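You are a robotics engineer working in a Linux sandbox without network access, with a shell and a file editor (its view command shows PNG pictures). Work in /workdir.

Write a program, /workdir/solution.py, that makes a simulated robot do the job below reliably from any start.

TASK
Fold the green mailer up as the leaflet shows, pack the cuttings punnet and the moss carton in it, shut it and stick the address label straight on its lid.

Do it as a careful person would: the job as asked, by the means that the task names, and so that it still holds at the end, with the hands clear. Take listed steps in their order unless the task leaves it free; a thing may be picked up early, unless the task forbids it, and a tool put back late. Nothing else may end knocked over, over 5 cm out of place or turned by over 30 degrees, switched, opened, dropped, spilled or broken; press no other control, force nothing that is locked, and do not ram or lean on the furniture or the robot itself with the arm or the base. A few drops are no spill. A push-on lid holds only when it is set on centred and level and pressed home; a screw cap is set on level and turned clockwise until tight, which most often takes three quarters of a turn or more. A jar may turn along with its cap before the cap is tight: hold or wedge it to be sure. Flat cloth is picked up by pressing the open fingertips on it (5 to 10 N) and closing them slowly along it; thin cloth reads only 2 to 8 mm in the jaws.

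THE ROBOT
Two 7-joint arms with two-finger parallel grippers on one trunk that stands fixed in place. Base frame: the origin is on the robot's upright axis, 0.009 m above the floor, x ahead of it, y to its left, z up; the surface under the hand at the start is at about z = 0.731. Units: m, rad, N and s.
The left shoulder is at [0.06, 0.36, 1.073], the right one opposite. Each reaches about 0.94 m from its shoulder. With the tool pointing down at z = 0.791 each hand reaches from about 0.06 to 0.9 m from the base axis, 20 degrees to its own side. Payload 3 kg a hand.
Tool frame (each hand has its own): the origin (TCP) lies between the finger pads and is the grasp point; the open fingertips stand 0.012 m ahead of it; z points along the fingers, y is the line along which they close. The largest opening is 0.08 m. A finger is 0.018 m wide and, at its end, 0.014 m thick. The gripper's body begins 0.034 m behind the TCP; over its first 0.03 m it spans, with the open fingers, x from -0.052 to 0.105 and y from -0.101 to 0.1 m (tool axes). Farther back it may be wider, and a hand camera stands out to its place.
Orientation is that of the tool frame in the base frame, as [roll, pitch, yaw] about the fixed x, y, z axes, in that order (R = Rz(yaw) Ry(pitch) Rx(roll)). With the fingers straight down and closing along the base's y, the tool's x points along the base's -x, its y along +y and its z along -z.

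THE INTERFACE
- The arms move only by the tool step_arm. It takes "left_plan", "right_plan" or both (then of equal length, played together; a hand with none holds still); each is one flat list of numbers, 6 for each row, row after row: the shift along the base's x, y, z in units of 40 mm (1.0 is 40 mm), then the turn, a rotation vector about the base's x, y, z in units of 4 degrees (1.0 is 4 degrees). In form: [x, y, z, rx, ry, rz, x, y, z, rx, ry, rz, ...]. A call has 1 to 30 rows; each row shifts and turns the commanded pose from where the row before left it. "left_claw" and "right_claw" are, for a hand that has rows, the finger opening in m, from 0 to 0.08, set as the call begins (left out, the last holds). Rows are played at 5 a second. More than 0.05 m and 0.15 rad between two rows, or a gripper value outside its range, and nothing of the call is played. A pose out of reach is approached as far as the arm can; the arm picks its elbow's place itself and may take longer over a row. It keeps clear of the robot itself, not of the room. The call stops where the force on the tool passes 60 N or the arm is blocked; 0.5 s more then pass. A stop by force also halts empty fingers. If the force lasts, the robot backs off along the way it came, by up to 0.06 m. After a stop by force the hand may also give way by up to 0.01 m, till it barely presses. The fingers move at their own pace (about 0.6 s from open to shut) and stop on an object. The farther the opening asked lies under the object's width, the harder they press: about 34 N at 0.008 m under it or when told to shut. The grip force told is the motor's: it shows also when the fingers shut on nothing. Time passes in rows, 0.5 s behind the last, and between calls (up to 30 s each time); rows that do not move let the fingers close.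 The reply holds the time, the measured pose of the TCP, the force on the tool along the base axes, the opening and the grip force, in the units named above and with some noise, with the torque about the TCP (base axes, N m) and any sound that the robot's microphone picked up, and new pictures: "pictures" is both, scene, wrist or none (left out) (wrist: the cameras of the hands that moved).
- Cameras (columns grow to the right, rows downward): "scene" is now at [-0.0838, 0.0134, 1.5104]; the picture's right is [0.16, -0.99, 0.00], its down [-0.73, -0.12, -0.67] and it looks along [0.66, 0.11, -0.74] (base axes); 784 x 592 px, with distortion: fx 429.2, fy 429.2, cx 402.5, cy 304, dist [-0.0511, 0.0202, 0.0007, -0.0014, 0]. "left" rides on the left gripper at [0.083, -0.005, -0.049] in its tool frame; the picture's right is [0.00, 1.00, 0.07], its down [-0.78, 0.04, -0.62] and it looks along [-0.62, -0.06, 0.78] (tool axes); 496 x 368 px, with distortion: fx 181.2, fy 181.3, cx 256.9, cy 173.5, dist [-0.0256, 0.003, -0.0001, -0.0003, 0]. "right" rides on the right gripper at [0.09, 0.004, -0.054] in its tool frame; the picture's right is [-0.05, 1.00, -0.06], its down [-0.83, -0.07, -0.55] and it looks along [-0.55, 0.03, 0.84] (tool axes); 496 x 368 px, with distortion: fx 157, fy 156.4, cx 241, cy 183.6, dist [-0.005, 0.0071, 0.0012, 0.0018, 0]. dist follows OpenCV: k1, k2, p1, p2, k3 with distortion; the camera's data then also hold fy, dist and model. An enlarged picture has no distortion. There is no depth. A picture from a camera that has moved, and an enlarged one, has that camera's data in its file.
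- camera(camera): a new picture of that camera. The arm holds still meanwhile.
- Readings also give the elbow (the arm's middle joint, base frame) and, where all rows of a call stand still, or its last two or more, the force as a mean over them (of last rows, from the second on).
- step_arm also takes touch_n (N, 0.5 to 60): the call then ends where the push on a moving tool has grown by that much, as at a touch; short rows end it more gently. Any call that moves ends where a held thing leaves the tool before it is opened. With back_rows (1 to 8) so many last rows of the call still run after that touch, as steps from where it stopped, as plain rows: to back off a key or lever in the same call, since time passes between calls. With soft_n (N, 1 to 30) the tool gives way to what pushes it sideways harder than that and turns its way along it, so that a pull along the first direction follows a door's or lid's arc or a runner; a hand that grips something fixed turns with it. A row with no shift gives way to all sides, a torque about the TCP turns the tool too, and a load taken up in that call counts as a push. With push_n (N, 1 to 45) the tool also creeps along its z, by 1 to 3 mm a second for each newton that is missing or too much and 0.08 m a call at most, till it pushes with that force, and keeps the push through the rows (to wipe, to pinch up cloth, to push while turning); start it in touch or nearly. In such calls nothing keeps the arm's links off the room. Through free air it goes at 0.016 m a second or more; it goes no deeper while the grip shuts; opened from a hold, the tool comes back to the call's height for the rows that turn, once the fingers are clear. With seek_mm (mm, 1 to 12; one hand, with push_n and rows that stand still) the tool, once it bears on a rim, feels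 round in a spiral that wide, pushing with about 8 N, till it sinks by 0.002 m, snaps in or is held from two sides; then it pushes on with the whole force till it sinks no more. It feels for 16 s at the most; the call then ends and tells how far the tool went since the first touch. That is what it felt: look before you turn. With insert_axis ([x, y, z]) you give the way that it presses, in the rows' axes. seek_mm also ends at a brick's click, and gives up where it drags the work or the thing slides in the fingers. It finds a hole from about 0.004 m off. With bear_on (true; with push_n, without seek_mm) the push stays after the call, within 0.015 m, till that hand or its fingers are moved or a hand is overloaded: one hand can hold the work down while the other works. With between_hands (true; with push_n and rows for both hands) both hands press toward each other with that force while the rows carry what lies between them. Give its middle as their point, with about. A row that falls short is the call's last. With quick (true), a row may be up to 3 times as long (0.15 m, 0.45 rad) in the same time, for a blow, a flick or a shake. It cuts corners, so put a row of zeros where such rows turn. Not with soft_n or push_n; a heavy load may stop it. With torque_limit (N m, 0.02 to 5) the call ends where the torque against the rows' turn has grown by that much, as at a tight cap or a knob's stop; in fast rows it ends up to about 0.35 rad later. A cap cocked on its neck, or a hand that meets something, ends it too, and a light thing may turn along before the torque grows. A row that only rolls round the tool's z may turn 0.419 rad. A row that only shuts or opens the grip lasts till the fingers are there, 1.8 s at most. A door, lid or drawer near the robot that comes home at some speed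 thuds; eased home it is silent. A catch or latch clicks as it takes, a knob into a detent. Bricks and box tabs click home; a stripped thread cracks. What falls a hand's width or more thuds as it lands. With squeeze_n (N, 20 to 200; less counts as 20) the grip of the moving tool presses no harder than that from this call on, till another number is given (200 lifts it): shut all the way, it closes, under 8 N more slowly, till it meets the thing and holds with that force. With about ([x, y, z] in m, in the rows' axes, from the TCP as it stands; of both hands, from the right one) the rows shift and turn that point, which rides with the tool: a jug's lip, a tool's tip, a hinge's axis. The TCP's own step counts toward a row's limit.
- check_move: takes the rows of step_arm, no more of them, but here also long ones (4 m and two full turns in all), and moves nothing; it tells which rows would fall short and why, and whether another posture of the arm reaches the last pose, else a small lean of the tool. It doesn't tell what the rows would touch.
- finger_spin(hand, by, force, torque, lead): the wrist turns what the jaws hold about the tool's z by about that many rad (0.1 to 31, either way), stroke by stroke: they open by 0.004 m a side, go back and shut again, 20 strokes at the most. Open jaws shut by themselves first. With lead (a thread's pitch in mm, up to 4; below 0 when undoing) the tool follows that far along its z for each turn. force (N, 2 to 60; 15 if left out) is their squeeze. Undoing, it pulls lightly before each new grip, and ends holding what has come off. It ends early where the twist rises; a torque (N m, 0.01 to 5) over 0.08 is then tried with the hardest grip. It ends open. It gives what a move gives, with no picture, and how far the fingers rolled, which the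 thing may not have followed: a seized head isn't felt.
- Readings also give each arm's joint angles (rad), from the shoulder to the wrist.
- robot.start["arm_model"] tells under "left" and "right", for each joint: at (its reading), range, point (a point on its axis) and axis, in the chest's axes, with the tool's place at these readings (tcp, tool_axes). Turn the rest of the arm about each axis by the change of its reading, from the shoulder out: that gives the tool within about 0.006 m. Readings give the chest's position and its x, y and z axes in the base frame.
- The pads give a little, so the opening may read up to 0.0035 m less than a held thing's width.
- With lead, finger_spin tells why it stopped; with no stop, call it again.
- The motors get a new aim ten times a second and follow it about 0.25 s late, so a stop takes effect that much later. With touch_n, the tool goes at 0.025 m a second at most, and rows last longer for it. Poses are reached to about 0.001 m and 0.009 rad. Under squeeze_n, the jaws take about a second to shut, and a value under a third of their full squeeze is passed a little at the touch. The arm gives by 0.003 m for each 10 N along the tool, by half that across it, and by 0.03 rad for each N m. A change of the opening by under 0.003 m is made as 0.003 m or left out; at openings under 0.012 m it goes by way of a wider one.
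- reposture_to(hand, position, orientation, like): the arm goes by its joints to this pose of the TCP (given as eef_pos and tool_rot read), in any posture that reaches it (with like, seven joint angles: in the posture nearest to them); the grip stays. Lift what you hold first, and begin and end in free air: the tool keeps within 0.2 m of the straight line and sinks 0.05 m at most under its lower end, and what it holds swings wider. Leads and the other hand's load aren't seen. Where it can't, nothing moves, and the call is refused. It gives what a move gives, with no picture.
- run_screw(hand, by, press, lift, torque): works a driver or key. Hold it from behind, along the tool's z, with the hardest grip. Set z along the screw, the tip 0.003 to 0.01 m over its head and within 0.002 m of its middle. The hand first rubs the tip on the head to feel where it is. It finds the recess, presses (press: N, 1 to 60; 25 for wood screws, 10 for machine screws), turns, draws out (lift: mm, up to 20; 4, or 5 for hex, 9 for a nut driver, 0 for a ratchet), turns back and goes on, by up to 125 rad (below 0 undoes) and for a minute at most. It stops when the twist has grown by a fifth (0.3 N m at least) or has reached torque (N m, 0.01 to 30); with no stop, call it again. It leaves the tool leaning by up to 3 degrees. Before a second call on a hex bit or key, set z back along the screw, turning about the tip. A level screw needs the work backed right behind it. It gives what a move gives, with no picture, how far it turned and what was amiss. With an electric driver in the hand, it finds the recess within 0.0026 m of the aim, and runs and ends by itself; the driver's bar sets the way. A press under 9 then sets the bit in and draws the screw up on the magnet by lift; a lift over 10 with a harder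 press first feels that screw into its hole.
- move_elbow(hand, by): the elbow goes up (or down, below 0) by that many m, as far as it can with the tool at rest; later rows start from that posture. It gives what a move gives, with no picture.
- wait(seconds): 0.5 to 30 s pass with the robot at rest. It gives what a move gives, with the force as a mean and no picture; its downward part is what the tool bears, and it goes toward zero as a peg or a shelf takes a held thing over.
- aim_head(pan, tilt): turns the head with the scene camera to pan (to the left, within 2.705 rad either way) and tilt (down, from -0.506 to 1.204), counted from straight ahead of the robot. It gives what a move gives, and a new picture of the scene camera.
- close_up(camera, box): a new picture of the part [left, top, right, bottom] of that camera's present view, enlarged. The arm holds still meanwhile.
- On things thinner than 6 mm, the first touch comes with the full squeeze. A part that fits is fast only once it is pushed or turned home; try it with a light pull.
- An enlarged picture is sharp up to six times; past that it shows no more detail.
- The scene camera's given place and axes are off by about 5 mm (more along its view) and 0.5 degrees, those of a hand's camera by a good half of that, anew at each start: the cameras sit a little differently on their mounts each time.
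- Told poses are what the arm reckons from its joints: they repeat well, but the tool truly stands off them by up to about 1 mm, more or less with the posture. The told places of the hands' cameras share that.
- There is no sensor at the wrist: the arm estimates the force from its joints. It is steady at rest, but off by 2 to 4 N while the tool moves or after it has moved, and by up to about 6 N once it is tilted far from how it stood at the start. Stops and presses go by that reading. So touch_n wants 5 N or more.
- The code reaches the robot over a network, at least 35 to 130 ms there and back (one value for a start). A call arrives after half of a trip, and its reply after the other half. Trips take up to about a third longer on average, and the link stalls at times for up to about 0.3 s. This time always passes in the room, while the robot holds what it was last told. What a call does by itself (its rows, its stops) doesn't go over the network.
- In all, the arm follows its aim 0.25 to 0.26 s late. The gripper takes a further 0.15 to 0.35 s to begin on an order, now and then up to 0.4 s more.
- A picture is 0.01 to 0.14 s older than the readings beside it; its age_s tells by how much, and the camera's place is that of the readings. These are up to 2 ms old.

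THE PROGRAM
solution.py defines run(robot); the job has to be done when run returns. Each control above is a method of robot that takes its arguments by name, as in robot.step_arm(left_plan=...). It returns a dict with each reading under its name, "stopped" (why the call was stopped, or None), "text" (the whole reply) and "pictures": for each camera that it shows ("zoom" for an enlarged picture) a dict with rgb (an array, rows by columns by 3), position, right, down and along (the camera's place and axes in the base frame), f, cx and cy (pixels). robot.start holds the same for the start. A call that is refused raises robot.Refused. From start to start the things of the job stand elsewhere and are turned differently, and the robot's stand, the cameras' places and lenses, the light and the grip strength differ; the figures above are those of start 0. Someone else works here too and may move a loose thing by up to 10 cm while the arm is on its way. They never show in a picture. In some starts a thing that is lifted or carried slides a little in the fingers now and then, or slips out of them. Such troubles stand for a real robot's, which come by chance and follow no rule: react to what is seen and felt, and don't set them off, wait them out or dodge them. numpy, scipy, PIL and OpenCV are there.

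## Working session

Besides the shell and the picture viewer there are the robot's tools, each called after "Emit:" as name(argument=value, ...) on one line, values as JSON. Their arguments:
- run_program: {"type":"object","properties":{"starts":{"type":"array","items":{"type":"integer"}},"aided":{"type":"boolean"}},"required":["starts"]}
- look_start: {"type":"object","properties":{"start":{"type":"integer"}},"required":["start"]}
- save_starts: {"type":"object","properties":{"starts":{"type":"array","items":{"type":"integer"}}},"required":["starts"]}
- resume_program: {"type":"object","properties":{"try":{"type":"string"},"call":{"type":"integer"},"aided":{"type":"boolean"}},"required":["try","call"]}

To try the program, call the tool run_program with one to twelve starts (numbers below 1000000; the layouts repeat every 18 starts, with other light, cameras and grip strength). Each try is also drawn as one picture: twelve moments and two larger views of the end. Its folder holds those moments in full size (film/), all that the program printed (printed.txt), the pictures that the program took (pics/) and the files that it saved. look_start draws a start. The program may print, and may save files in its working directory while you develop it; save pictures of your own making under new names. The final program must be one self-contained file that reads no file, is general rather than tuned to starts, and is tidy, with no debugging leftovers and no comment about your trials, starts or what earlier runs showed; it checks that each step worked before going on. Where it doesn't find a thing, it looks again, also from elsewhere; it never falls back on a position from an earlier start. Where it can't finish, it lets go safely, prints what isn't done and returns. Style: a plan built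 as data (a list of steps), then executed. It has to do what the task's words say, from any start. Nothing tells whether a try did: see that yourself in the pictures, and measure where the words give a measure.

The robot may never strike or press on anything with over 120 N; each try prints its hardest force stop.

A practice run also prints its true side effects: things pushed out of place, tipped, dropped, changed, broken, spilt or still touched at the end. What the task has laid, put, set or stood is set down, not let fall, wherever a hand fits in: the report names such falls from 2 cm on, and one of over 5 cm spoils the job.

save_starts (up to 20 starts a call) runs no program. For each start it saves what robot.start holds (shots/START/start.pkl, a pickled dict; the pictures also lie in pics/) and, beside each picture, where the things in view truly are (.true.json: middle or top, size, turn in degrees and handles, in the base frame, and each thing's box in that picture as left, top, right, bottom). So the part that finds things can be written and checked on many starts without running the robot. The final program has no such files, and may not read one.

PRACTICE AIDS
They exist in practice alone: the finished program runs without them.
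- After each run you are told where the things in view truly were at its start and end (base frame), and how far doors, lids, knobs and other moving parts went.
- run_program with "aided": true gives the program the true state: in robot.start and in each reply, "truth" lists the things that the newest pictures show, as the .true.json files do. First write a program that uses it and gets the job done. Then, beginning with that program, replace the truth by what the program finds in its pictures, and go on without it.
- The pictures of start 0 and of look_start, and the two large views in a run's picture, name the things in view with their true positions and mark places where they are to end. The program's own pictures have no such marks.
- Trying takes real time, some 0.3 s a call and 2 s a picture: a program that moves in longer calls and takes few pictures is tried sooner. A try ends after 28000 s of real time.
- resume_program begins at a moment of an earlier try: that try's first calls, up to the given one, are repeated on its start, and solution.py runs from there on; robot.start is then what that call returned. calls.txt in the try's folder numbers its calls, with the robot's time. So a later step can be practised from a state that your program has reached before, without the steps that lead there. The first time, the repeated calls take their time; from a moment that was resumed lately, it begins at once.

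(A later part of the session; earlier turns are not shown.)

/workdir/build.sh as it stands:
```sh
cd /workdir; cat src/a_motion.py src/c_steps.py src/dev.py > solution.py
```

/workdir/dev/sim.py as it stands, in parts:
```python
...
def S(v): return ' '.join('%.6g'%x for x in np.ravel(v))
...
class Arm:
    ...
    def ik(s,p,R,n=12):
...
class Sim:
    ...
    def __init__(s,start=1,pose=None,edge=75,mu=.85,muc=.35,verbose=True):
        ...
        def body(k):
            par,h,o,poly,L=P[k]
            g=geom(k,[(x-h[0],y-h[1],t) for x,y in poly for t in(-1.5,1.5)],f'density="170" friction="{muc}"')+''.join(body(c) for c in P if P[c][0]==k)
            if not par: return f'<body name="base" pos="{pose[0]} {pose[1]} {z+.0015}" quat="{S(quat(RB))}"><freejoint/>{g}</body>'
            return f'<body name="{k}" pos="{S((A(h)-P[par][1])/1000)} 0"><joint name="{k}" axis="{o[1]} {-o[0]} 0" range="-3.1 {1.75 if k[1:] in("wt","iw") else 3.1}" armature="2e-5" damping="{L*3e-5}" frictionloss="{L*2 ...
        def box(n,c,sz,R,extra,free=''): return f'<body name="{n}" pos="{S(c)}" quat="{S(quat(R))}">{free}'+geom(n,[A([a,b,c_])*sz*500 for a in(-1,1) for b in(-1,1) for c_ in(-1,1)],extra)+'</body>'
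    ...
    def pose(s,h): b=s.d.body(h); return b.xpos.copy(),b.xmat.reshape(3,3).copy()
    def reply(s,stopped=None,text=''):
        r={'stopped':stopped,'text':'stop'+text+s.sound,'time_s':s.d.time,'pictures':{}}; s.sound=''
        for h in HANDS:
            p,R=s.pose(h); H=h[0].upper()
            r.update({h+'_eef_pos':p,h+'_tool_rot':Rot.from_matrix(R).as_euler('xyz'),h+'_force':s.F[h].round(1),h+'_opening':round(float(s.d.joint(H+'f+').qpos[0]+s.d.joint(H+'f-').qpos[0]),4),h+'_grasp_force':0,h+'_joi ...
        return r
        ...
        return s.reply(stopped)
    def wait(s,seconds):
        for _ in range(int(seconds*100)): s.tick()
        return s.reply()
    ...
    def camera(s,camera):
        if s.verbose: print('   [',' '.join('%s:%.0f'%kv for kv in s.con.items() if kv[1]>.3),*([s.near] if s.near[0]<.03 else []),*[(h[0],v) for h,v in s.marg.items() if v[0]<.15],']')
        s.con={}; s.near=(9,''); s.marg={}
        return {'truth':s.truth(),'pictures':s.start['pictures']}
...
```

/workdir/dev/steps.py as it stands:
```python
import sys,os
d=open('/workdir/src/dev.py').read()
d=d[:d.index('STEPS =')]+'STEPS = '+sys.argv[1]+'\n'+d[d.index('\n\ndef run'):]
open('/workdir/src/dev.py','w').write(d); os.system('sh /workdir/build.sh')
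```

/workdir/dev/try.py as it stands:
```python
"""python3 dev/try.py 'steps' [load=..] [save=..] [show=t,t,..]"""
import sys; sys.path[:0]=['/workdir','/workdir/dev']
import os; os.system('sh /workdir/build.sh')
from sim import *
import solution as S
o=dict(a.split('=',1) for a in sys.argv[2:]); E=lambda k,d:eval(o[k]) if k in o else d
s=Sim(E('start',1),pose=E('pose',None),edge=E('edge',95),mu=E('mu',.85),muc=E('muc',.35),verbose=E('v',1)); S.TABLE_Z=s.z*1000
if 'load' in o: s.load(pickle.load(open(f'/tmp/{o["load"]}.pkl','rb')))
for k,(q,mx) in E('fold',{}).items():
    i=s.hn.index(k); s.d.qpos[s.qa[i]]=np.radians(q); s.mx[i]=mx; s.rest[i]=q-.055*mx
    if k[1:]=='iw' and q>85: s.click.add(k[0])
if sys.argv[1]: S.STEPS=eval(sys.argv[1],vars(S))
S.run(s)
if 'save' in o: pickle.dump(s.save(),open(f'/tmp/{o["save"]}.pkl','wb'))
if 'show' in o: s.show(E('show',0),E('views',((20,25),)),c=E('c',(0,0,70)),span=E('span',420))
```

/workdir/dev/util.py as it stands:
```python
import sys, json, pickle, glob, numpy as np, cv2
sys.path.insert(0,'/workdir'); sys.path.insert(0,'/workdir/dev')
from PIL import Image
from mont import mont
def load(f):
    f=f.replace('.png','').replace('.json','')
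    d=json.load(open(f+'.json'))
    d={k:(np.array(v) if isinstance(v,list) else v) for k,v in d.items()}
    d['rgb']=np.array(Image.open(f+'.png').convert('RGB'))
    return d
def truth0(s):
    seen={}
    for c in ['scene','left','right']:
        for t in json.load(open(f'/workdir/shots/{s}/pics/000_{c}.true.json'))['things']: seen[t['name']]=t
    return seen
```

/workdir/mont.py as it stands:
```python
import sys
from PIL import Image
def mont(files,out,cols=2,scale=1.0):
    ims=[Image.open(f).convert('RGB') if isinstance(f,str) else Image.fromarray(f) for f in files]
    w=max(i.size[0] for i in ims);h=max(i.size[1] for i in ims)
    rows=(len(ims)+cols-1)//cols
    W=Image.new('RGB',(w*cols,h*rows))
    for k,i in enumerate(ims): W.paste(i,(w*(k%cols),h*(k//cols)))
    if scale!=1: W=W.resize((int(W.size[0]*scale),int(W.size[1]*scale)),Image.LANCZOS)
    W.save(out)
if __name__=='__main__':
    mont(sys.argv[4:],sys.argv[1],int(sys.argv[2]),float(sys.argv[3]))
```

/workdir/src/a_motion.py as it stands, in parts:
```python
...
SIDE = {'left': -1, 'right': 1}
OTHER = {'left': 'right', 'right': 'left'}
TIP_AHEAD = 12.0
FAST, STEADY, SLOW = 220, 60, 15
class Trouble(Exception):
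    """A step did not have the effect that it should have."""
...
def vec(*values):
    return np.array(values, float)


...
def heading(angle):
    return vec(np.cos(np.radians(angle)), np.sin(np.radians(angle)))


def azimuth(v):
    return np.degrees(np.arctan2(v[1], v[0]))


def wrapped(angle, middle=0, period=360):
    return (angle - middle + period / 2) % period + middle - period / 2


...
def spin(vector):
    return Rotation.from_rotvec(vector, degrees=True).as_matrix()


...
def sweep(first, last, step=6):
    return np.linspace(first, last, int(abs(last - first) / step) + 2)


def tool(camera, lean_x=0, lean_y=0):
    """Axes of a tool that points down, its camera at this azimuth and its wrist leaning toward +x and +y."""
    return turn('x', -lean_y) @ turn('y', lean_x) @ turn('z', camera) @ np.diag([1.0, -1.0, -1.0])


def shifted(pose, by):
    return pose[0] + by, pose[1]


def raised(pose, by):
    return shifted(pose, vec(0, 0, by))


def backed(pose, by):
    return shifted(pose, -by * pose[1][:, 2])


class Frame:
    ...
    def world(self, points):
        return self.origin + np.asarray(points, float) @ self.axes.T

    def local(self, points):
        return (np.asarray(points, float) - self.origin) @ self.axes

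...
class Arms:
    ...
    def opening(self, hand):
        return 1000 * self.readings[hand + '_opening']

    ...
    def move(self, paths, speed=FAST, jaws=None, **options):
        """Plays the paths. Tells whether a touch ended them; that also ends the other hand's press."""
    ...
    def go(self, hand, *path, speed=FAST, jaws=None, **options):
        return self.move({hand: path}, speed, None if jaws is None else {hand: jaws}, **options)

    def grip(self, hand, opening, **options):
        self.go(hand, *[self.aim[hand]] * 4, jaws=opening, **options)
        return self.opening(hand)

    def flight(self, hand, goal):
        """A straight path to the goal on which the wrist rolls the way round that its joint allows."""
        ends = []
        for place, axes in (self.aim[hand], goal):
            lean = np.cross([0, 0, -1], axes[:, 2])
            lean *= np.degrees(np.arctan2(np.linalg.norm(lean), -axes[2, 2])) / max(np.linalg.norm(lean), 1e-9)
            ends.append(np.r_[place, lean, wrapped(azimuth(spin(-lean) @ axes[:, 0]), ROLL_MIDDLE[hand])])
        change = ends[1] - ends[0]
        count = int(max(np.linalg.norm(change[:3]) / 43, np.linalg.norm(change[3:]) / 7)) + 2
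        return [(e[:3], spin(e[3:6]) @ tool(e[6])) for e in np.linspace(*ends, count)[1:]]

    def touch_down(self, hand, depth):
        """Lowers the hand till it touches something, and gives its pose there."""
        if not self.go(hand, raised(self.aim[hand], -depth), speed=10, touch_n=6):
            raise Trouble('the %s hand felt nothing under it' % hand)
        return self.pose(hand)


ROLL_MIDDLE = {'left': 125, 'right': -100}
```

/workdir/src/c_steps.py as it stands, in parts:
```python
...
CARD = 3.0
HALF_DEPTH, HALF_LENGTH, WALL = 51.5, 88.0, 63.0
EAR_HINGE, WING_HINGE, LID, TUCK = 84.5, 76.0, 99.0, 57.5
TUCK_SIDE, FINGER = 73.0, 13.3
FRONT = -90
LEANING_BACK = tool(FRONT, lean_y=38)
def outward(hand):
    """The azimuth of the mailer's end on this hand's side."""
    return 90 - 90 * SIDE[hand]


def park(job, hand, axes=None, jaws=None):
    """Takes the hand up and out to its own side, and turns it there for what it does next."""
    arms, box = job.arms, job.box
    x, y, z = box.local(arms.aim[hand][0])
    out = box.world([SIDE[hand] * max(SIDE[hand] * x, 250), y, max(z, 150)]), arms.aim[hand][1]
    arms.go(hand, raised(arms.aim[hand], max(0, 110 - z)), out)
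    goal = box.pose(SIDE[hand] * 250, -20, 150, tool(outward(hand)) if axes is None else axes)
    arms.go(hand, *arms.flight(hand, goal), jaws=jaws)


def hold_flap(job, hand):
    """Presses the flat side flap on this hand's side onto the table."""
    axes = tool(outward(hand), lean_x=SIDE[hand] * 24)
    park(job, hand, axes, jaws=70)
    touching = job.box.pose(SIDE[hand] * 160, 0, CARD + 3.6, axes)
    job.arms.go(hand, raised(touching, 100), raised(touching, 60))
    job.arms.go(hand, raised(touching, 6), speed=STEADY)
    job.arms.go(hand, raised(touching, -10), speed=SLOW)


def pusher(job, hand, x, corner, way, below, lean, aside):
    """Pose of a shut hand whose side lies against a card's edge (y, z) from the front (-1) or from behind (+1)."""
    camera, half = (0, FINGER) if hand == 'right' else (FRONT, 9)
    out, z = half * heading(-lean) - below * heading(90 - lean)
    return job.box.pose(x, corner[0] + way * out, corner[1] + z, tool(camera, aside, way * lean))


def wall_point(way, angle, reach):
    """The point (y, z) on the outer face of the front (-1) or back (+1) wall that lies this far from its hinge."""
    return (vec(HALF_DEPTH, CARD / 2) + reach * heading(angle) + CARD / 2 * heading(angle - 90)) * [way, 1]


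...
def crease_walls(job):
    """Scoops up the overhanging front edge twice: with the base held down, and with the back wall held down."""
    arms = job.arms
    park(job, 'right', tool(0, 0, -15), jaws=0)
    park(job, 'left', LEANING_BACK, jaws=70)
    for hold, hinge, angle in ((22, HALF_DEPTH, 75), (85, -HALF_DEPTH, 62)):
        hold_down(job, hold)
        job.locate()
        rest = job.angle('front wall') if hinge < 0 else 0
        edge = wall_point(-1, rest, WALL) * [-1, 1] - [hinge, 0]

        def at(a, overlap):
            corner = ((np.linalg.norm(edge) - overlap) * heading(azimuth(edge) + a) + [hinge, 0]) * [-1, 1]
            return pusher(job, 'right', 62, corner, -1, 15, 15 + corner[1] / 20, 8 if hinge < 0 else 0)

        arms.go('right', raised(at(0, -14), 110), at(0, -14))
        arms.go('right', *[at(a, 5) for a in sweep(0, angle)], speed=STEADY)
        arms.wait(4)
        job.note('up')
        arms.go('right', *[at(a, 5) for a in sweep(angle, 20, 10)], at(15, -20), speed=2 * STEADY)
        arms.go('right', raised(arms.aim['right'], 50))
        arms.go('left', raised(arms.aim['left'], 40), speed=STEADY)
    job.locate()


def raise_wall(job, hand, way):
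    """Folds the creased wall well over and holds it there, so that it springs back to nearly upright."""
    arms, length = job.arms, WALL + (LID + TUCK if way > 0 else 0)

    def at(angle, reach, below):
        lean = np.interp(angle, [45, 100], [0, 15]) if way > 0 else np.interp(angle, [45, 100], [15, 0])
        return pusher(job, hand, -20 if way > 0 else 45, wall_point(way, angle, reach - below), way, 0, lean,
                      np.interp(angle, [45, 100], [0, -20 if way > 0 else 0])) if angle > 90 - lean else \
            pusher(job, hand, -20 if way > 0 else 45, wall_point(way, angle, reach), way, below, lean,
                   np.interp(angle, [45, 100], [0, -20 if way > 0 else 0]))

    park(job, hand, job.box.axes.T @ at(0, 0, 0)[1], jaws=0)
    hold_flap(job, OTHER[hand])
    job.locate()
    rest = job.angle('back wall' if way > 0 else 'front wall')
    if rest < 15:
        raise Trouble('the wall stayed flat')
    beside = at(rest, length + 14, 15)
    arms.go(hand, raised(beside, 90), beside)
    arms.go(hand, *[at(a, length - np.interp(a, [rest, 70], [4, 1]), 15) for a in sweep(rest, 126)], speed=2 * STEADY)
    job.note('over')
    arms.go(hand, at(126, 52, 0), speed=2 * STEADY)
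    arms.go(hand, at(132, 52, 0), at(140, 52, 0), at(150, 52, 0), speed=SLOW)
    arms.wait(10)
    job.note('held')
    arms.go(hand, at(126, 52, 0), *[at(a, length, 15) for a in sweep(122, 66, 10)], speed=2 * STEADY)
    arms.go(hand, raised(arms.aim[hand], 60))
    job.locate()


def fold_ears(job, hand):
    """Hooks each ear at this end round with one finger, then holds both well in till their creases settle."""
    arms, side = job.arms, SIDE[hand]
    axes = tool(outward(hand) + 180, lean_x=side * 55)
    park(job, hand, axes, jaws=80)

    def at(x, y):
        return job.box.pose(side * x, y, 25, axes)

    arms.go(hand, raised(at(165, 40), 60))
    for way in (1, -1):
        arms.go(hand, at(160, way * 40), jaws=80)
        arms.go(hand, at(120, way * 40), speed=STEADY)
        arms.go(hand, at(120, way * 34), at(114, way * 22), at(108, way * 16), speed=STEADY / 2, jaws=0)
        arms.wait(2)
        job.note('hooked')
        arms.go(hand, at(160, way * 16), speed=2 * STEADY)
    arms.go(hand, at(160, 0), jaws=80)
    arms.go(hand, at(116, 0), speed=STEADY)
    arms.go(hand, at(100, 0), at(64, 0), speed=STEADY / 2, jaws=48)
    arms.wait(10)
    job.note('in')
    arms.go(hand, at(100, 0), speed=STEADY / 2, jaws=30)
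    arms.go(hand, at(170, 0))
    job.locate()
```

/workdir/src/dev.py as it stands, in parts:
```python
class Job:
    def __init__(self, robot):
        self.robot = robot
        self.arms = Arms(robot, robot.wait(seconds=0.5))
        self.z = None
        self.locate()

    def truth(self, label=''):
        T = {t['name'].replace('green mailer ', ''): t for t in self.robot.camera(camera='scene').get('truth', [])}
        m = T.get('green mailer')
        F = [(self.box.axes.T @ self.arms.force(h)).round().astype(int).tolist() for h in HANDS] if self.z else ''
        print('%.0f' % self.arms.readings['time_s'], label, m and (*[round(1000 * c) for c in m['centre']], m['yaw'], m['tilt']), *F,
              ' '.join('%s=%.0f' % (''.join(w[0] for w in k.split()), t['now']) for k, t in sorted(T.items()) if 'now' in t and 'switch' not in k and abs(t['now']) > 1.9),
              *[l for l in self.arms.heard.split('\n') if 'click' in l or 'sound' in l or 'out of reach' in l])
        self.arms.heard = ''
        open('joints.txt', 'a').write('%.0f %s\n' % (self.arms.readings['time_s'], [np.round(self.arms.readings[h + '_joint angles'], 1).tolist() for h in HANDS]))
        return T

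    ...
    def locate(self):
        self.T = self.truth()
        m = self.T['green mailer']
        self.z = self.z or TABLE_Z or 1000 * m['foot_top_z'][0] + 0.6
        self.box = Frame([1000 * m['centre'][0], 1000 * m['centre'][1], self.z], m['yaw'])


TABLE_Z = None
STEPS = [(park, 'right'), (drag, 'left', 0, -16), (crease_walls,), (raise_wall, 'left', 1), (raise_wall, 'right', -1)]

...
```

```bash
cd /workdir && sed -i 's/arms.go(hand, at(120, way \* 34), at(114, way \* 22), at(108, way \* 16), speed=STEADY \/ 2, jaws=0)/arms.go(hand, at(118, way * 30), at(113, way * 16), at(102, way * 7), speed=STEADY \/ 2, jaws=26)/' src/c_steps.py
python3 dev/try.py "[(park,'right'),(hold_flap,'left'),(fold_ears,'right'),(hold_flap,'right'),(fold_ears,'left')]" "fold={'fw':(83,140),'bw':(80,140)}" save=b "pose=(.485,.147,-97)" | cut -c1-170
```

```text
   [  ]
1  (485, 147, 736, -97.0, 0) bw=72 fw=76
   [ Lf/liw:27 Rf/rbe:5 rbe/row:2 ]
28 hooked (480, 146, 737, -98.6, 0) [1, 0, 24] [3, 1, 0] bw=92 fw=75 rbe=65
   [ Rf/rbe:2 Lf/liw:27 Rf/rfe:7 rfe/row:4 ]
36 hooked (488, 146, 737, -96.0, 0) [0, 0, 24] [2, -2, 0] bw=69 fw=92 rbe=28 rfe=65
   [ Rf/rfe:7 Lf/liw:27 Rf/rbe:7 ]
51 in (490, 148, 737, -95.3, 1) [-2, 0, 24] [4, 0, 1] bw=68 fw=68 liw=2 lwt=-2 rbe=127 rfe=145
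   [ Rf/rfe:2 Rbody/rlw:1 Rf/rbe:2 Lf/liw:27 ]
54  (490, 147, 737, -95.4, 0) [3, 0, 25] [0, 0, 0] bw=69 fw=75 liw=2 rbe=67 rfe=76
   [ Lf/liw:27 Rf/riw:27 Lf/lbe:4 rbe/row:1 ]
81 hooked (486, 147, 737, -93.9, 0) [-2, 1, 0] [-1, 0, 24] bw=91 fw=75 lbe=64 rbe=66 rfe=75
   [ Lf/lbe:2 Rf/riw:27 Lf/lfe:3 rfe/row:1 ]
88 hooked (492, 147, 737, -95.9, 0) [-2, -2, 0] [-2, 0, 24] bw=69 fw=92 lbe=28 lfe=67 rbe=66 rfe=75 rwt=-2
   [ Lf/lfe:4 Rf/riw:27 Lf/lbe:7 Lbody/llw:0 ]
104 in (492, 145, 737, -96.1, 1) [-5, 0, 1] [1, 0, 25] bw=71 fw=71 lbe=132 lfe=140 rbe=66 rfe=75
   [ Lf/lfe:2 Lbody/llw:1 Lf/lbe:2 Rf/riw:27 ]
106  (492, 146, 737, -96.0, 0) [0, 0, 0] [-3, 0, 27] bw=69 fw=75 lbe=70 lfe=73 rbe=66 rfe=75 riw=2
```

```bash
cd /workdir && python3 - <<'E'
s=open('src/c_steps.py').read()
a=s.index('def park'); b=s.index('def hold_flap')
s=s[:a]+'''def park(job, hand, camera=None, jaws=None):
    """Takes the hand up and out to its own side, upright, and rolls it there for what it does next."""
    arms, box = job.arms, job.box
    x, y, z = box.local(arms.aim[hand][0])
    out = box.world([SIDE[hand] * max(SIDE[hand] * x, 250), y, max(z, 150)]), upright(arms.aim[hand][1])
    arms.go(hand, raised(arms.aim[hand], max(0, 110 - z)), out)
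    goal = box.pose(SIDE[hand] * 250, 0, 150, tool(outward(hand) if camera is None else camera))
    arms.go(hand, *arms.flight(hand, goal), jaws=jaws)
    arms.untwist(hand)


'''+s[b:]
s=s.replace("park(job, hand, axes, jaws=70)","park(job, hand, jaws=70)").replace("park(job, 'right', tool(0, 0, -15), jaws=0)","park(job, 'right', jaws=0)").replace("park(job, 'left', LEANING_BACK, jaws=70)","park(job, 'left', FRONT, jaws=70)")
s=s.replace("park(job, hand, job.box.axes.T @ at(0, 0, 0)[1], jaws=0)","park(job, hand, FRONT if way > 0 else 0, jaws=0)").replace("park(job, hand, axes, jaws=80)","park(job, hand, outward(hand) + 180, jaws=80)")
s=s.replace("at(64, 0), speed=STEADY / 2, jaws=48","at(60, 0), speed=STEADY / 2, jaws=52")
open('src/c_steps.py','w').write(s)
s=open('src/a_motion.py').read()
a=s.index('    def flight'); b=s.index('    def touch_down')
s=s[:a]+'''    def flight(self, hand, goal):
        """A straight path between upright poses on which the wrist rolls the way round that its joint allows."""
        ends = [np.r_[place, wrapped(azimuth(axes[:, 0]), ROLL_MIDDLE[hand])] for place, axes in (self.aim[hand], goal)]
        change = ends[1] - ends[0]
        count = int(max(np.linalg.norm(change[:3]) / 43, abs(change[3]) / 7.9)) + 2
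        return [(end[:3], tool(end[3])) for end in np.linspace(*ends, count)[1:]]

    def untwist(self, hand):
        """Brings the elbow back over the line from the shoulder to the hand, if it has wandered off."""
        joints = vec(*self.readings[hand + '_joint angles'])
        if abs(joints[2]) > 0.7 or abs(joints[4]) > 0.7:
            like = [joints[0] + joints[2], 0.2, 0, joints[3], 0, 0.7, joints[6] + joints[4]]
            place, axes = backed(self.aim[hand], TIP_AHEAD)
            self.readings = self.robot.reposture_to(hand=hand, position=(place / 1000).tolist(), like=like,
                                                    orientation=Rotation.from_matrix(axes).as_euler('xyz').tolist())
            self.aim[hand] = self.pose(hand)

'''+s[b:]
s=s.replace('''def shifted(''','''def upright(axes):
    """The same tool with its lean taken out."""
    return Rotation.align_vectors([[0, 0, -1]], [axes[:, 2]])[0].as_matrix() @ axes


def shifted(''',1)
open('src/a_motion.py','w').write(s)
s=open('dev/sim.py').read()
s=s.replace("    def wait(s,seconds):","""    def reposture_to(s,hand,position,orientation,like):
        a=s.arm[hand]; q=a.q.round(1); a.q=np.clip(like,*a.rg.T); a.ik(*s.aim[hand],n=60); print('   reposture',hand,q,a.q.round(1)); return s.reply()
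    def wait(s,seconds):""")
open('dev/sim.py','w').write(s)
E
python3 dev/steps.py "[(fold_ears,'right'),(hold_flap,'right'),(fold_ears,'left'),(park,'left'),(park,'right')]"; python3 -c "import scipy; print(scipy.__version__)"
```

```text
1.16.1
```

```bash
cd /workdir && python3 dev/steps.py "[(park,'right'),(hold_flap,'left'),(fold_ears,'right'),(hold_flap,'right'),(fold_ears,'left'),(park,'left'),(park,'right')]"; python3 dev/try.py "" "fold={'fw':(83,140),'bw':(80,140)}" save=b "pose=(.485,.147,-97)" | grep -E "repos|\('|in \(|TROU" | cut -c1-170
```

```text
   [ Lf/liw:27 Rf/rbe:5 Rcam/rlw:0 rbe/row:2 ('r', (-0.052, 7)) ]
51 in (490, 149, 738, -95.4, 1) [-3, 0, 25] [6, 1, 1] bw=68 fw=68 liw=2 lwt=-2 rbe=133 rfe=150
   [ Lf/liw:27 Rf/riw:28 Lf/lbe:4 rbe/row:1 ('r', (-0.046, 7)) ]
104 in (492, 146, 738, -96.3, 1) [-5, 0, 1] [1, 0, 25] bw=72 fw=69 lbe=139 lfe=147 rbe=69 rfe=78
```

Emit:
resume_program(try="023_start1", call=72, aided=true)

```text
start 1: the program ran to its end; ended at 284 s after 68 calls; force stops 0; side effects: none; picture: runs/024_start1/film.png
truly, at the start (base frame, m): green mailer middle [0.487, 0.145, 0.736], turned -99.0 degrees; cuttings punnet middle [0.497, -0.423, 0.746], turned -39.0 degrees; green mailer inside top [0.491, 0.144, 0.738], turned -99.0 degrees; moss carton middle [0.371, -0.183, 0.743], turned 68.0 degrees; address label middle [0.491, -0.254, 0.81], turned -81.0 degrees; label feeder middle [0.536, -0.247, 0.772], turned -81.0 degrees; mailer leaflet middle [0.689, -0.357, 0.876], turned -103.0 degrees; light switch rocker middle [0.873, 0.11, 1.188], turned to 7.0 degrees (shut -7.0, open 7.0); green mailer right inner wall middle [0.457, -0.042, 0.736], turned to -0.0 degrees (shut 90.0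, open 0.0); green mailer back wall middle [0.57, 0.131, 0.736], turned to -0.0 degrees (shut 90.0, open 0.0); green mailer left back ear middle [0.585, 0.238, 0.736], turned to 0.0 degrees (shut 90.0, open 0.0); green mailer lid middle [0.65, 0.118, 0.736], turned to -0.0 degrees (shut 90.0, open 0.0); green mailer left lid wing middle [0.666, 0.217, 0.736], turned to 0.0 degrees (shut 90.0, open 0.0); green mailer right wall top middle [0.463, -0.008, 0.736], turned to -0.0 degrees (shut 90.0, open 0.0); clear pane middle [0.295, -0.527, 0.793], turned -138.0 degrees; green mailer left outer wall middle [0.507, 0.263, 0.736], turned to -0.0 degrees (shut 90.0, open 0.0)
truly, at the end (base frame, m): green mailer middle [0.488, 0.147, 0.736], turned -97.0 degrees; cuttings punnet middle [0.497, -0.423, 0.746], turned -39.0 degrees; green mailer inside top [0.492, 0.147, 0.738], turned -97.0 degrees; moss carton middle [0.371, -0.183, 0.743], turned 68.0 degrees; address label middle [0.491, -0.254, 0.81], turned -81.0 degrees; green mailer left inner wall middle [0.51, 0.335, 0.736], turned to 0.7 degrees (shut 90.0, open 0.0); green mailer right inner wall middle [0.466, -0.04, 0.736], turned to 0.3 degrees (shut 90.0, open 0.0); green mailer left lid wing middle [0.577, 0.237, 0.846], turned to 0.1 degrees (shut 90.0, open 0.0); green mailer right lid wing middle [0.554, 0.039, 0.846], turned to -0.7 degrees (shut 90.0, open 0.0); green mailer left wall top middle [0.506, 0.301, 0.736], turned to -0.6 degrees (shut 90.0, open 0.0); green mailer right wall top middle [0.47, -0.007, 0.736], turned to -0.3 degrees (shut 90.0, open 0.0); green mailer left outer wall middle [0.502, 0.266, 0.736], turned to 0.1 degrees (shut 90.0, open 0.0); green mailer left back ear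 middle [0.534, 0.227, 0.771], turned to 89.8 degrees (shut 90.0, open 0.0); green mailer left front ear middle [0.46, 0.233, 0.771], turned to 97.2 degrees (shut 90.0, open 0.0); green mailer right outer wall middle [0.474, 0.028, 0.736], turned to 0.0 degrees (shut 90.0, open 0.0); label feeder middle [0.536, -0.247, 0.772], turned -81.0 degrees
truly, parts that move: light switch rocker turns from -7 (shut) to 7 (open) degrees: 7 at the start, 7 to 7 on the way, 7 at the end; green mailer right inner wall turns from 90 (shut) to 0 (open) degrees: -0 at the start, -0 to 0.9 on the way, 0.3 at the end; green mailer back wall turns from 90 (shut) to 0 (open) degrees: -0 at the start, -0 to 144.7 on the way, 76.2 at the end; green mailer left back ear turns from 90 (shut) to 0 (open) degrees: 0 at the start, -18.2 to 150.8 on the way, 89.8 at the end; green mailer lid turns from 90 (shut) to 0 (open) degrees: -0 at the start, -0 to 9 on the way, 1.1 at the end; green mailer left lid wing turns from 90 (shut) to 0 (open) degrees: 0 at the start, 0 to 0.1 on the way, 0.1 at the end; green mailer right wall top turns from 90 (shut) to 0 (open) degrees: -0 at the start, -0.4 to 1.3 on the way, -0.3 at the end; green mailer left outer wall turns from 90 (shut) to 0 (open) degrees: -0 at the start, -1 to 2.4 on the way, 0.1 at the end
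143  (484, 147, 736, -97.0, 0) bw=76 fw=83 lbe=-4
177 hooked (483, 147, 737, -97.0, 0) [6, -11, 53] [1, 5, 3] lbe=-4 rbe=68
187 hooked (486, 148, 737, -96.0, 0) [5, -8, 51] [1, 5, 2] lbe=-4 rbe=36 rfe=66
204 in (486, 148, 740, -97.0, 2) [5, -7, 51] [2, 4, 4] bw=79 fw=76 lbe=-4 low=2 rbe=148 rfe=156
207  (486, 148, 736, -97.0, 0) [4, -8, 51] [-1, 5, 3] lbe=-4 rbe=88 rfe=93
240 hooked (485, 149, 736, -96.0, 0) [-2, -1, 2] [0, -1, 24] lbe=77 rbe=88 rfe=93
249 hooked (490, 148, 736, -97.0, 0) [-1, -3, 1] [0, 1, 24] fw=89 lbe=41 lfe=73 rbe=88 rfe=93
267 in (489, 147, 737, -97.0, 0) [-3, -4, -1] [3, 2, 24] bw=80 fw=76 lbe=151 lfe=162 rbe=88 rfe=93
271  (489, 147, 736, -97.0, 0) [-1, -3, 1] [3, 2, 24] lbe=90 lfe=97 rbe=88 rfe=93
```

```bash
cd /workdir
cat >> src/c_steps.py <<'E'


def right_back_wall(job):
    """Nudges the back wall forward, since a crease stays where it was last pushed to."""
    arms = job.arms
    park(job, 'left', FRONT, jaws=0)

    def at(angle):
        return pusher(job, 'left', -20, wall_point(1, angle, WALL + LID + TUCK), 1, 20, 0, 0)

    arms.go('left', raised(arms.aim['left'], 110), raised(at(58), 90), at(58))
    arms.go('left', *map(at, sweep(58, 94)), *map(at, sweep(94, 76)), speed=2 * STEADY)
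    arms.go('left', raised(at(76), 60))


def pinch_front(job, hand):
    """Takes the front wall between the fingers, which sets it upright and the mailer square to the hand."""
    arms, side = job.arms, SIDE[hand]
    park(job, hand, jaws=44)
    pose = job.box.pose(side * 40, -HALF_DEPTH, 46, tool(outward(hand), side * 42))
    wide = shifted(pose, job.box.axes @ [0, -8, 0])
    arms.go(hand, raised(backed(wide, 40), 50), backed(wide, 40))
    arms.go(hand, wide, speed=STEADY)
    arms.go(hand, pose, speed=SLOW, jaws=16)
    if not 1 < arms.grip(hand, 0) < 6:
        print('opening', arms.opening(hand))
    return pose


def roll_side(job, hand):
    """Raises the side wall at this end and rolls its inner half over the ears till its tab clicks into the base."""
    arms, side, holder = job.arms, SIDE[hand], OTHER[hand]
    park(job, hand, FRONT, jaws=0)
    level = pinch_front(job, holder)
    job.locate()
    box = job.box

    def at(corner, lean, offset):
        """The pose in which the point of the fingertips that lies so far inward of their middle is at (x, z)."""
        x, z = corner + offset * heading(-lean)
        return box.pose(side * x, -20, z, tool(FRONT, side * lean))

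    def lifting(angle, overlap):
        lean = np.interp(angle, [0, 30], [10, 20])
        edge = vec(HALF_LENGTH, 0) + (SIDE_FLAP - overlap) * heading(angle)
        corner = edge - np.interp(angle, [0, 90], [14, 20]) * heading(90 - lean)
        return at(np.maximum(corner, [0, 6.5]), lean, FINGER)

    def rolling(angle):
        hinge = vec(HALF_LENGTH, WALL + CARD / 2) + 7 * heading(90 + angle / 2)
        corner = hinge + 37 * heading(90 + angle) + CARD / 2 * heading(angle)
        lean = np.interp(angle, [100, 180], [20, 0])
        gap = (HALF_LENGTH + CARD / 2 - corner[0]) / heading(lean)[0] if angle > 90 else 47
        return at(corner, lean, gap / 2 + np.interp(angle, [20, 70], [FINGER, 0])), gap

    pivot, tilt = box.world([-side * HALF_LENGTH, 0, 0]), spin(box.axes @ [0, -side * 4.5, 0])
    arms.go(holder, (pivot + tilt @ (level[0] - pivot), tilt @ level[1]), speed=SLOW)
    arms.go(hand, raised(lifting(9, -14), 60))
    arms.go(hand, lifting(9, -14), speed=STEADY)
    job.note('tilted')
    arms.go(hand, *[lifting(a, 4) for a in sweep(9, 30)], speed=STEADY)
    arms.move({hand: [lifting(a, 4) for a in sweep(33, 100)], holder: [level]}, STEADY)
    job.note('up')
    arms.go(hand, rolling(10)[0], jaws=47)
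    arms.go(hand, *[rolling(a)[0] for a in sweep(10, 100)], speed=STEADY / 2)
    job.note('level')
    for angle in (120, 135, 150, 160, 170, 180):
        pose, gap = rolling(angle)
        arms.go(hand, pose, pose, speed=STEADY, jaws=gap if angle < 180 else 4)
        job.note(str(angle))
    arms.grip(hand, 30)
    arms.go(hand, raised(arms.aim[hand], 60), speed=2 * STEADY)
    arms.grip(holder, 30)
    arms.go(holder, backed(level, 45), speed=STEADY)
    job.locate()
E
sed -i 's/^TUCK_SIDE, FINGER = 73.0, 13.3/SIDE_FLAP, FINGER = 130.7, 13.3/' src/c_steps.py
python3 dev/steps.py "[(right_back_wall,),(roll_side,'right'),(park,'right'),(right_back_wall,),(roll_side,'left'),(park,'left'),(park,'right')]"
F="{'fw':(83,156),'bw':(80,158),'rbe':(88,168),'lbe':(88,168),'rfe':(93,175),'lfe':(95,178)}"
python3 dev/try.py "[(park,'right')]+STEPS" "fold=$F" save=c "pose=(.485,.147,-97)" | cut -c1-190
```

```text
   [  ]
1  (485, 147, 736, -97.0, 0) bw=71 fw=75 lbe=83 lfe=89 rbe=83 rfe=88
opening -0.1
   [ Lf/fw:9 Lbody/lbe:1 Lf/lfe:3 ]
29  (491, 126, 737, -94.4, 0) [0, 0, 2] [0, 0, 0] bw=67 fw=59 lbe=79 lfe=65 rbe=79 rfe=83
   [ Lf/lfe:3 Rbody/feeder:15 ]
32 tilted (478, 121, 737, -102.0, 0) [0, 0, 2] [0, -3, 2] bw=67 fw=59 lbe=79 lfe=57 rbe=79 rfe=83
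   [ Lf/lfe:2 Rbody/feeder:18 ]
39 up (477, 123, 737, -101.7, 0) [0, 0, 1] [0, 0, 0] bw=67 fw=62 lbe=79 lfe=68 rbe=79 rfe=83
   [ Lf/lfe:1 ]
44 level (477, 124, 737, -101.6, 0) [0, 0, 1] [0, 0, 0] bw=67 fw=63 lbe=79 lfe=70 rbe=79 rfe=83
   [ Lf/lfe:1 ]
45 120 (477, 124, 737, -101.6, 0) [0, 0, 1] [0, 0, 0] bw=67 fw=63 lbe=79 lfe=70 rbe=79 rfe=83
   [ Lf/lfe:1 Rf/rbe:0 ]
46 135 (477, 124, 737, -101.5, 0) [0, 0, 1] [0, 0, 0] bw=67 fw=63 lbe=79 lfe=70 rbe=79 rfe=83
   [ Lf/lfe:1 Rf/rbe:1 ]
47 150 (478, 125, 737, -101.0, 0) [0, 0, 1] [0, 0, 0] bw=68 fw=63 lbe=79 lfe=70 rbe=78 rfe=83
   [ Lf/lfe:1 Rf/rbe:1 ]
48 160 (478, 125, 737, -100.8, 0) [0, 0, 1] [0, 0, 0] bw=68 fw=64 lbe=79 lfe=70 rbe=76 rfe=83
   [ Lf/lfe:1 ]
49 170 (478, 125, 737, -100.6, 0) [0, 0, 1] [0, 0, 0] bw=68 fw=64 lbe=79 lfe=70 rbe=76 rfe=83
   [ Lf/lfe:1 ]
50 180 (478, 125, 737, -100.5, 0) [0, 0, 1] [0, 0, 0] bw=67 fw=64 lbe=79 lfe=70 rbe=78 rfe=83
   [ Lf/lfe:1 Lf/fw:1 ]
55  (469, 131, 737, -99.0, 0) [0, 0, 0] [0, 0, 0] bw=67 fw=74 lbe=79 lfe=84 rbe=79 rfe=83
opening -0.1
   [ Lf/tf:0 Rf/fw:9 Rbody/rbe:0 Rf/rfe:3 ]
81  (477, 149, 737, -101.2, 0) [0, 0, 0] [0, 0, 1] bw=67 fw=61 lbe=79 lfe=85 rbe=79 rfe=66
   [ Rf/rfe:2 ]
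85 tilted (472, 150, 737, -98.3, 0) [0, 0, 0] [0, 0, 1] bw=67 fw=61 lbe=79 lfe=85 rbe=79 rfe=61
   [ Rf/rfe:2 ]
92 up (470, 148, 737, -98.7, 0) [0, 0, 0] [0, 0, 0] bw=67 fw=66 lbe=79 lfe=85 rbe=79 rfe=73
   [ Rf/rfe:1 ]
97 level (470, 148, 737, -98.8, 0) [0, 0, 0] [0, 0, 0] bw=67 fw=67 lbe=79 lfe=85 rbe=79 rfe=74
   [ Rf/rfe:0 ]
98 120 (470, 148, 737, -98.8, 0) [0, 0, 0] [0, 0, 0] bw=67 fw=67 lbe=79 lfe=85 rbe=79 rfe=74
   [ Rf/rfe:1 ]
99 135 (470, 148, 737, -98.8, 0) [0, 0, 0] [0, 0, 0] bw=67 fw=67 lbe=79 lfe=85 rbe=79 rfe=74
   [ Rf/rfe:0 ]
99 150 (470, 148, 737, -98.8, 0) [0, 0, 0] [0, 0, 0] bw=67 fw=67 lbe=79 lfe=85 rbe=79 rfe=75
   [ Rf/rfe:0 ]
100 160 (469, 148, 737, -98.9, 0) [0, 0, 0] [0, 0, 0] bw=67 fw=67 lbe=79 lfe=85 rbe=79 rfe=75
   [ Rf/rfe:0 ]
101 170 (469, 148, 737, -98.9, 0) [0, 0, 0] [0, 0, 0] bw=67 fw=67 lbe=79 lfe=85 rbe=79 rfe=75
   [ Rf/rfe:1 ]
102 180 (469, 147, 737, -98.8, 0) [0, 0, 0] [0, 0, 0] bw=67 fw=69 lbe=79 lfe=84 rbe=79 rfe=76
   [ Rf/rfe:3 Rf/fw:3 ]
107  (458, 146, 736, -100.3, 0) [0, 0, 0] [0, 0, 0] bw=67 fw=74 lbe=79 lfe=85 rbe=79 rfe=83
```

```bash
cd /workdir && sed -i 's/armature="2e-5" damping/armature="2e-5" solimpfriction=".9995 .9999 .001" solreffriction=".002 1" damping/' dev/sim.py && python3 - <<'E'
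s=open('src/c_steps.py').read()
s=s.replace("        print('opening', arms.opening(hand))","        raise Trouble('the front wall is not between the fingers')")
open('src/c_steps.py','w').write(s)
E
F="{'fw':(83,140),'bw':(80,144),'rbe':(88,150),'lbe':(88,150),'rfe':(93,157),'lfe':(95,160)}"
python3 dev/try.py "[(park,'right'),(right_back_wall,),(park,'left')]" "fold=$F" save=b "pose=(.485,.147,-100)" | cut -c1-190
python3 dev/try.py "[(pinch_front,'left')]" load=b "show=(17,19,20,23)" "views=((0,10),(-60,30))" "c=(-50,0,60)" span=300| cut -c1-190
```

```text
   [  ]
1  (485, 147, 736, -100.0, 0) bw=79 fw=83 lbe=88 lfe=95 rbe=88 rfe=93
   [  ]
20  (442, 152, 737, -98.1, 0) bw=78 fw=83 lbe=88 lfe=95 rbe=88 rfe=93
```

View /tmp/m.png

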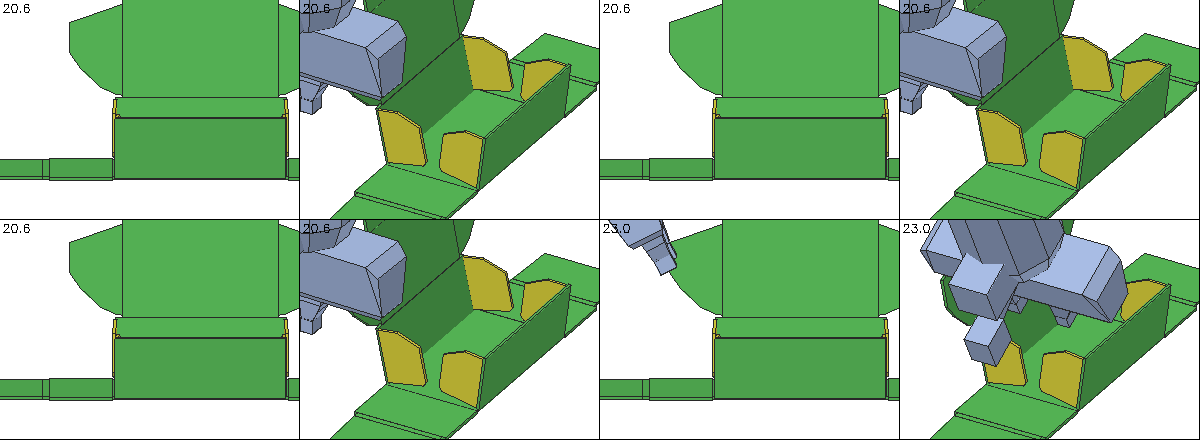

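```bash
cd /workdir && python3 - <<'E'
s=open('src/c_steps.py').read()
s=s.replace("""    def at(corner, lean, offset):""","""    def at(corner, lean, offset, skew=0):""")
s=s.replace("return box.pose(side * x, -20, z, tool(FRONT, side * lean))","return box.pose(side * x, -20 - skew / 2, z, tool(FRONT - side * skew, side * lean))")
s=s.replace("lean, FINGER)\n","lean, FINGER, np.interp(angle, [40, 80], [15, 0]))\n")
open('src/c_steps.py','w').write(s)
E
F="{'fw':(83,140),'bw':(84,144),'rbe':(88,150),'lbe':(88,150),'rfe':(93,157),'lfe':(95,160)}"
python3 dev/try.py "[(park,'right'),(park,'left')]" "fold=$F" save=b "pose=(.485,.147,-100)" v=0
python3 dev/try.py "[(roll_side,'right')]" load=b save=c | cut -c1-190 | sed 's/lbe=.. lfe=.. //'
```

```text
1  (485, 147, 736, -100.0, 0) bw=84 fw=83 lbe=88 lfe=95 rbe=88 rfe=93
   [  ]
10  (485, 147, 737, -100.0, 0) bw=83 fw=83 rbe=88 rfe=93
   [ Lf/fw:83 ]
21  (485, 147, 737, -100.0, 0) [0, 0, 0] [0, 0, 0] bw=76 fw=90 rbe=88 rfe=93
   [ Lf/fw:83 ]
25 tilted (486, 150, 742, -100.0, 3) [0, 1, 0] [0, 0, 0] bw=74 fw=88 rbe=88 rfe=93
   [ Lf/fw:79 Rf/riw:8 Lbody/fw:4 Lbody/lbe:2 rbe/row:0 rbe/rwt:1 rfe/row:2 ]
32 up (485, 149, 738, -99.9, 1) [-1, 0, 0] [1, 0, 2] bw=76 fw=89 rbe=91 rfe=93 riw=16 row=91 rwt=20
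   [ Lf/fw:85 rfe/row:4 rbe/rwt:10 Rf/riw:5 rbe/row:0 ]
37 level (486, 149, 738, -100.0, 1) [1, 2, -1] [1, -2, 4] bw=76 fw=90 rbe=100 rfe=93 riw=25 row=91 rwt=69
   [ Lf/fw:73 rfe/row:2 rbe/rwt:8 Rf/riw:6 rbe/riw:14 Rf/row:5 ]
38 120 (486, 149, 738, -100.0, 1) [1, 1, -1] [-1, -1, 4] bw=76 fw=90 rbe=98 rfe=93 riw=51 row=90 rwt=66
   [ Lf/fw:77 rbe/rwt:8 rbe/riw:12 Rf/riw:5 Rf/row:7 (0.028, 'cam/body') ]
39 135 (486, 149, 738, -100.0, 1) [-4, -3, -1] [3, 1, 5] bw=76 fw=90 rbe=89 rfe=93 riw=70 row=88 rwt=65
   [ Lf/fw:76 rbe/row:1 rbe/rwt:12 rbe/riw:13 Rf/row:6 Rf/riw:4 (0.026, 'cam/body') ]
40 150 (486, 149, 738, -100.0, 1) [2, 5, 0] [-1, -4, 3] bw=76 fw=90 rbe=89 rfe=93 riw=86 row=88 rwt=63
   [ Lf/fw:69 rbe/row:1 rbe/rwt:21 rbe/riw:15 Rf/row:7 Rf/riw:5 rfe/riw:2 (0.026, 'cam/body') ]
40 160 (486, 149, 738, -100.0, 1) [2, 0, 0] [-1, -1, 4] bw=76 fw=90 rbe=89 rfe=89 riw=96 row=88 rwt=62
   [ Lf/fw:62 rfe/row:1 rfe/riw:6 rbe/row:2 rbe/rwt:51 rbe/riw:21 Rf/row:10 Rf/riw:9 (0.026, 'cam/body') ]
41 170 (486, 149, 738, -100.0, 1) [2, 0, -1] [-1, -1, 6] bw=76 fw=90 rbe=89 rfe=89 riw=101 row=89 rwt=66
   [ Lf/fw:68 rfe/row:1 rfe/riw:6 rbe/rwt:127 rbe/riw:21 Rf/row:22 Rf/riw:22 (0.027, 'cam/body') ]
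42 180 (486, 149, 738, -99.9, 1) [1, 0, -2] [0, 0, 6] bw=77 fw=90 rbe=90 rfe=89 riw=94 row=89 rwt=87 sound: a click
   [ Lf/fw:65 rfe/row:1 rfe/riw:6 rbe/rwt:118 rbe/riw:10 Rf/row:20 Rf/riw:21 (0.024, 'cam/body') ]
47  (485, 149, 737, -100.1, 0) [0, 0, 0] [0, 0, 0] bw=79 fw=88 rbe=90 rfe=89 riw=90 row=89 rwt=84
```

```bash
cd /workdir && python3 - <<'E'
d=open('src/dev.py').read()
d=d.replace("for t in self.robot.camera(camera='scene').get('truth', [])}","for c in CAMS for t in self.robot.camera(camera=c).get('truth', [])}")
d=d.replace("TABLE_Z = None","TABLE_Z = None\nCAMS = ('scene', 'left', 'right')")
d=d.replace("abs(t['now']) > 1.9)","abs(t['now'] - self.was.get(k, 0)) > 1.5 and not self.was.update({k: t['now']}))").replace("self.z = None","self.z, self.was = None, {}")
open('src/dev.py','w').write(d)
s=open('dev/try.py').read().replace("S.TABLE_Z=","S.CAMS=('scene',); S.TABLE_Z=")
open('dev/try.py','w').write(s)
E
python3 dev/steps.py "[(hold_flap,'right'),(right_back_wall,),(roll_side,'right'),(park,'right'),(park,'left')]"; tail -2 runs/024_start1/calls.txt
```

```text
139 282.8 s step_arm
140 283.9 s wait
```

Emit:
resume_program(try="024_start1", call=140, aided=true)

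```text
start 1: the program ran to its end; ended at 367 s after 77 calls; force stops 0; side effects: none; picture: runs/025_start1/film.png
truly, at the start (base frame, m): green mailer middle [0.487, 0.145, 0.736], turned -99.0 degrees; cuttings punnet middle [0.497, -0.423, 0.746], turned -39.0 degrees; green mailer inside top [0.491, 0.144, 0.738], turned -99.0 degrees; moss carton middle [0.371, -0.183, 0.743], turned 68.0 degrees; address label middle [0.491, -0.254, 0.81], turned -81.0 degrees; label feeder middle [0.536, -0.247, 0.772], turned -81.0 degrees; mailer leaflet middle [0.689, -0.357, 0.876], turned -103.0 degrees; light switch rocker middle [0.873, 0.11, 1.188], turned to 7.0 degrees (shut -7.0, open 7.0); green mailer right inner wall middle [0.457, -0.042, 0.736], turned to -0.0 degrees (shut 90.0, open 0.0); green mailer back wall middle [0.57, 0.131, 0.736], turned to -0.0 degrees (shut 90.0, open 0.0); green mailer left back ear middle [0.585, 0.238, 0.736], turned to 0.0 degrees (shut 90.0, open 0.0); green mailer lid middle [0.65, 0.118, 0.736], turned to -0.0 degrees (shut 90.0, open 0.0); green mailer left lid wing middle [0.666, 0.217, 0.736], turned to 0.0 degrees (shut 90.0, open 0.0); green mailer right wall top middle [0.463, -0.008, 0.736], turned to -0.0 degrees (shut 90.0, open 0.0); clear pane middle [0.295, -0.527, 0.793], turned -138.0 degrees; green mailer left outer wall middle [0.507, 0.263, 0.736], turned to -0.0 degrees (shut 90.0, open 0.0)
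truly, at the end (base frame, m): green mailer middle [0.488, 0.147, 0.736], turned -97.0 degrees; cuttings punnet middle [0.497, -0.423, 0.746], turned -39.0 degrees; green mailer inside top [0.492, 0.147, 0.738], turned -97.0 degrees; moss carton middle [0.371, -0.183, 0.743], turned 68.0 degrees; address label middle [0.491, -0.254, 0.81], turned -81.0 degrees; green mailer left lid wing middle [0.562, 0.239, 0.849], turned to 0.1 degrees (shut 90.0, open 0.0); green mailer right lid wing middle [0.537, 0.04, 0.849], turned to -0.7 degrees (shut 90.0, open 0.0); green mailer left inner wall middle [0.511, 0.335, 0.737], turned to 0.7 degrees (shut 90.0, open 0.0); green mailer left wall top middle [0.507, 0.301, 0.737], turned to -0.6 degrees (shut 90.0, open 0.0); green mailer right wall top middle [0.477, 0.063, 0.8], turned to 75.8 degrees (shut 90.0, open 0.0); green mailer left outer wall middle [0.502, 0.267, 0.737], turned to 0.7 degrees (shut 90.0, open 0.0); green mailer right outer wall middle [0.477, 0.06, 0.768], turned to 89.7 degrees (shut 90.0, open 0.0); label feeder middle [0.536, -0.247, 0.772], turned -81.0 degrees; green mailer left back ear middle [0.53, 0.228, 0.768], turned to 89.6 degrees (shut 90.0, open 0.0); green mailer right inner wall middle [0.478, 0.067, 0.77], turned to 103.4 degrees (shut 90.0, open 0.0); green mailer right back ear middle [0.509, 0.059, 0.768], turned to 89.4 degrees (shut 90.0, open 0.0)
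truly, parts that move: light switch rocker turns from -7 (shut) to 7 (open) degrees: 7 at the start, 7 to 7 on the way, 7 at the end; green mailer right inner wall turns from 90 (shut) to 0 (open) degrees: -0 at the start, -0 to 109.7 on the way, 103.4 at the end; green mailer back wall turns from 90 (shut) to 0 (open) degrees: -0 at the start, -0 to 93.3 on the way, 84.5 at the end; green mailer left back ear turns from 90 (shut) to 0 (open) degrees: 0 at the start, -4.5 to 150.8 on the way, 89.6 at the end; green mailer lid turns from 90 (shut) to 0 (open) degrees: -0 at the start, -0 to 1.5 on the way, 0.4 at the end; green mailer left lid wing turns from 90 (shut) to 0 (open) degrees: 0 at the start, 0 to 0.1 on the way, 0.1 at the end; green mailer right wall top turns from 90 (shut) to 0 (open) degrees: -0 at the start, -0.4 to 93.2 on the way, 75.8 at the end; green mailer left outer wall turns from 90 (shut) to 0 (open) degrees: -0 at the start, -1 to 4.5 on the way, 0.7 at the end
285  (488, 147, 736, -97.0, 0) lbe=90 lfe=97
321  (488, 148, 736, -97.0, 0) [-1, -1, 5] [0, 1, 0] bw=80 fw=90 rbe=88 rfe=93
326 tilted (488, 148, 743, -97.0, 4) [1, -2, 4] [-1, 3, 1] low=4
334 up (488, 148, 736, -97.0, 0) [-2, -3, 6] [1, 3, 2] low=1 rbe=91 riw=14 row=90 rwt=23
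340 level (488, 148, 736, -97.0, 0) [-2, -2, 5] [2, 2, 5] riw=26 rwt=67
341 120 (488, 148, 736, -97.0, 0) [-1, -2, 5] [-1, 3, 4] riw=47 rwt=69
343 135 (488, 148, 736, -97.0, 0) [-2, -3, 4] [2, 2, 6] riw=56 rwt=75
345 150 (488, 148, 736, -97.0, 0) [-2, -3, 6] [1, 2, 5] bw=83 riw=62 rwt=85
347 160 (488, 148, 736, -97.0, 0) [-2, -3, 5] [1, 1, 4] riw=68 rwt=92
348 170 (488, 148, 736, -97.0, 0) [-1, -3, 5] [-1, 2, 5] bw=84
350 180 (489, 148, 736, -97.0, 0) [-1, -1, 5] [3, 2, 11] rfe=90 riw=110 rwt=70
358  (488, 147, 736, -97.0, 0) [0, -1, 0] [-1, 2, 0] riw=103 rwt=76
```

```bash
cd /workdir && ls runs/025_start1/pics/*.png | tail -12; cd runs/025_start1/pics; python3 /workdir/mont.py /tmp/a.png 3 0.9 $(ls *_left.png | tail -8 | sed -n '1p;7p;8p') $(ls *_right.png | tail -8 | sed -n '1p;7p;8p'); grep -i -E "click|sound" ../calls.txt | head
```

```text
runs/025_start1/pics/231_scene.png
runs/025_start1/pics/232_left.png
runs/025_start1/pics/233_right.png
runs/025_start1/pics/235_scene.png
runs/025_start1/pics/236_left.png
runs/025_start1/pics/237_right.png
runs/025_start1/pics/239_scene.png
runs/025_start1/pics/240_left.png
runs/025_start1/pics/241_right.png
runs/025_start1/pics/246_scene.png
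runs/025_start1/pics/247_left.png
runs/025_start1/pics/248_right.png
```

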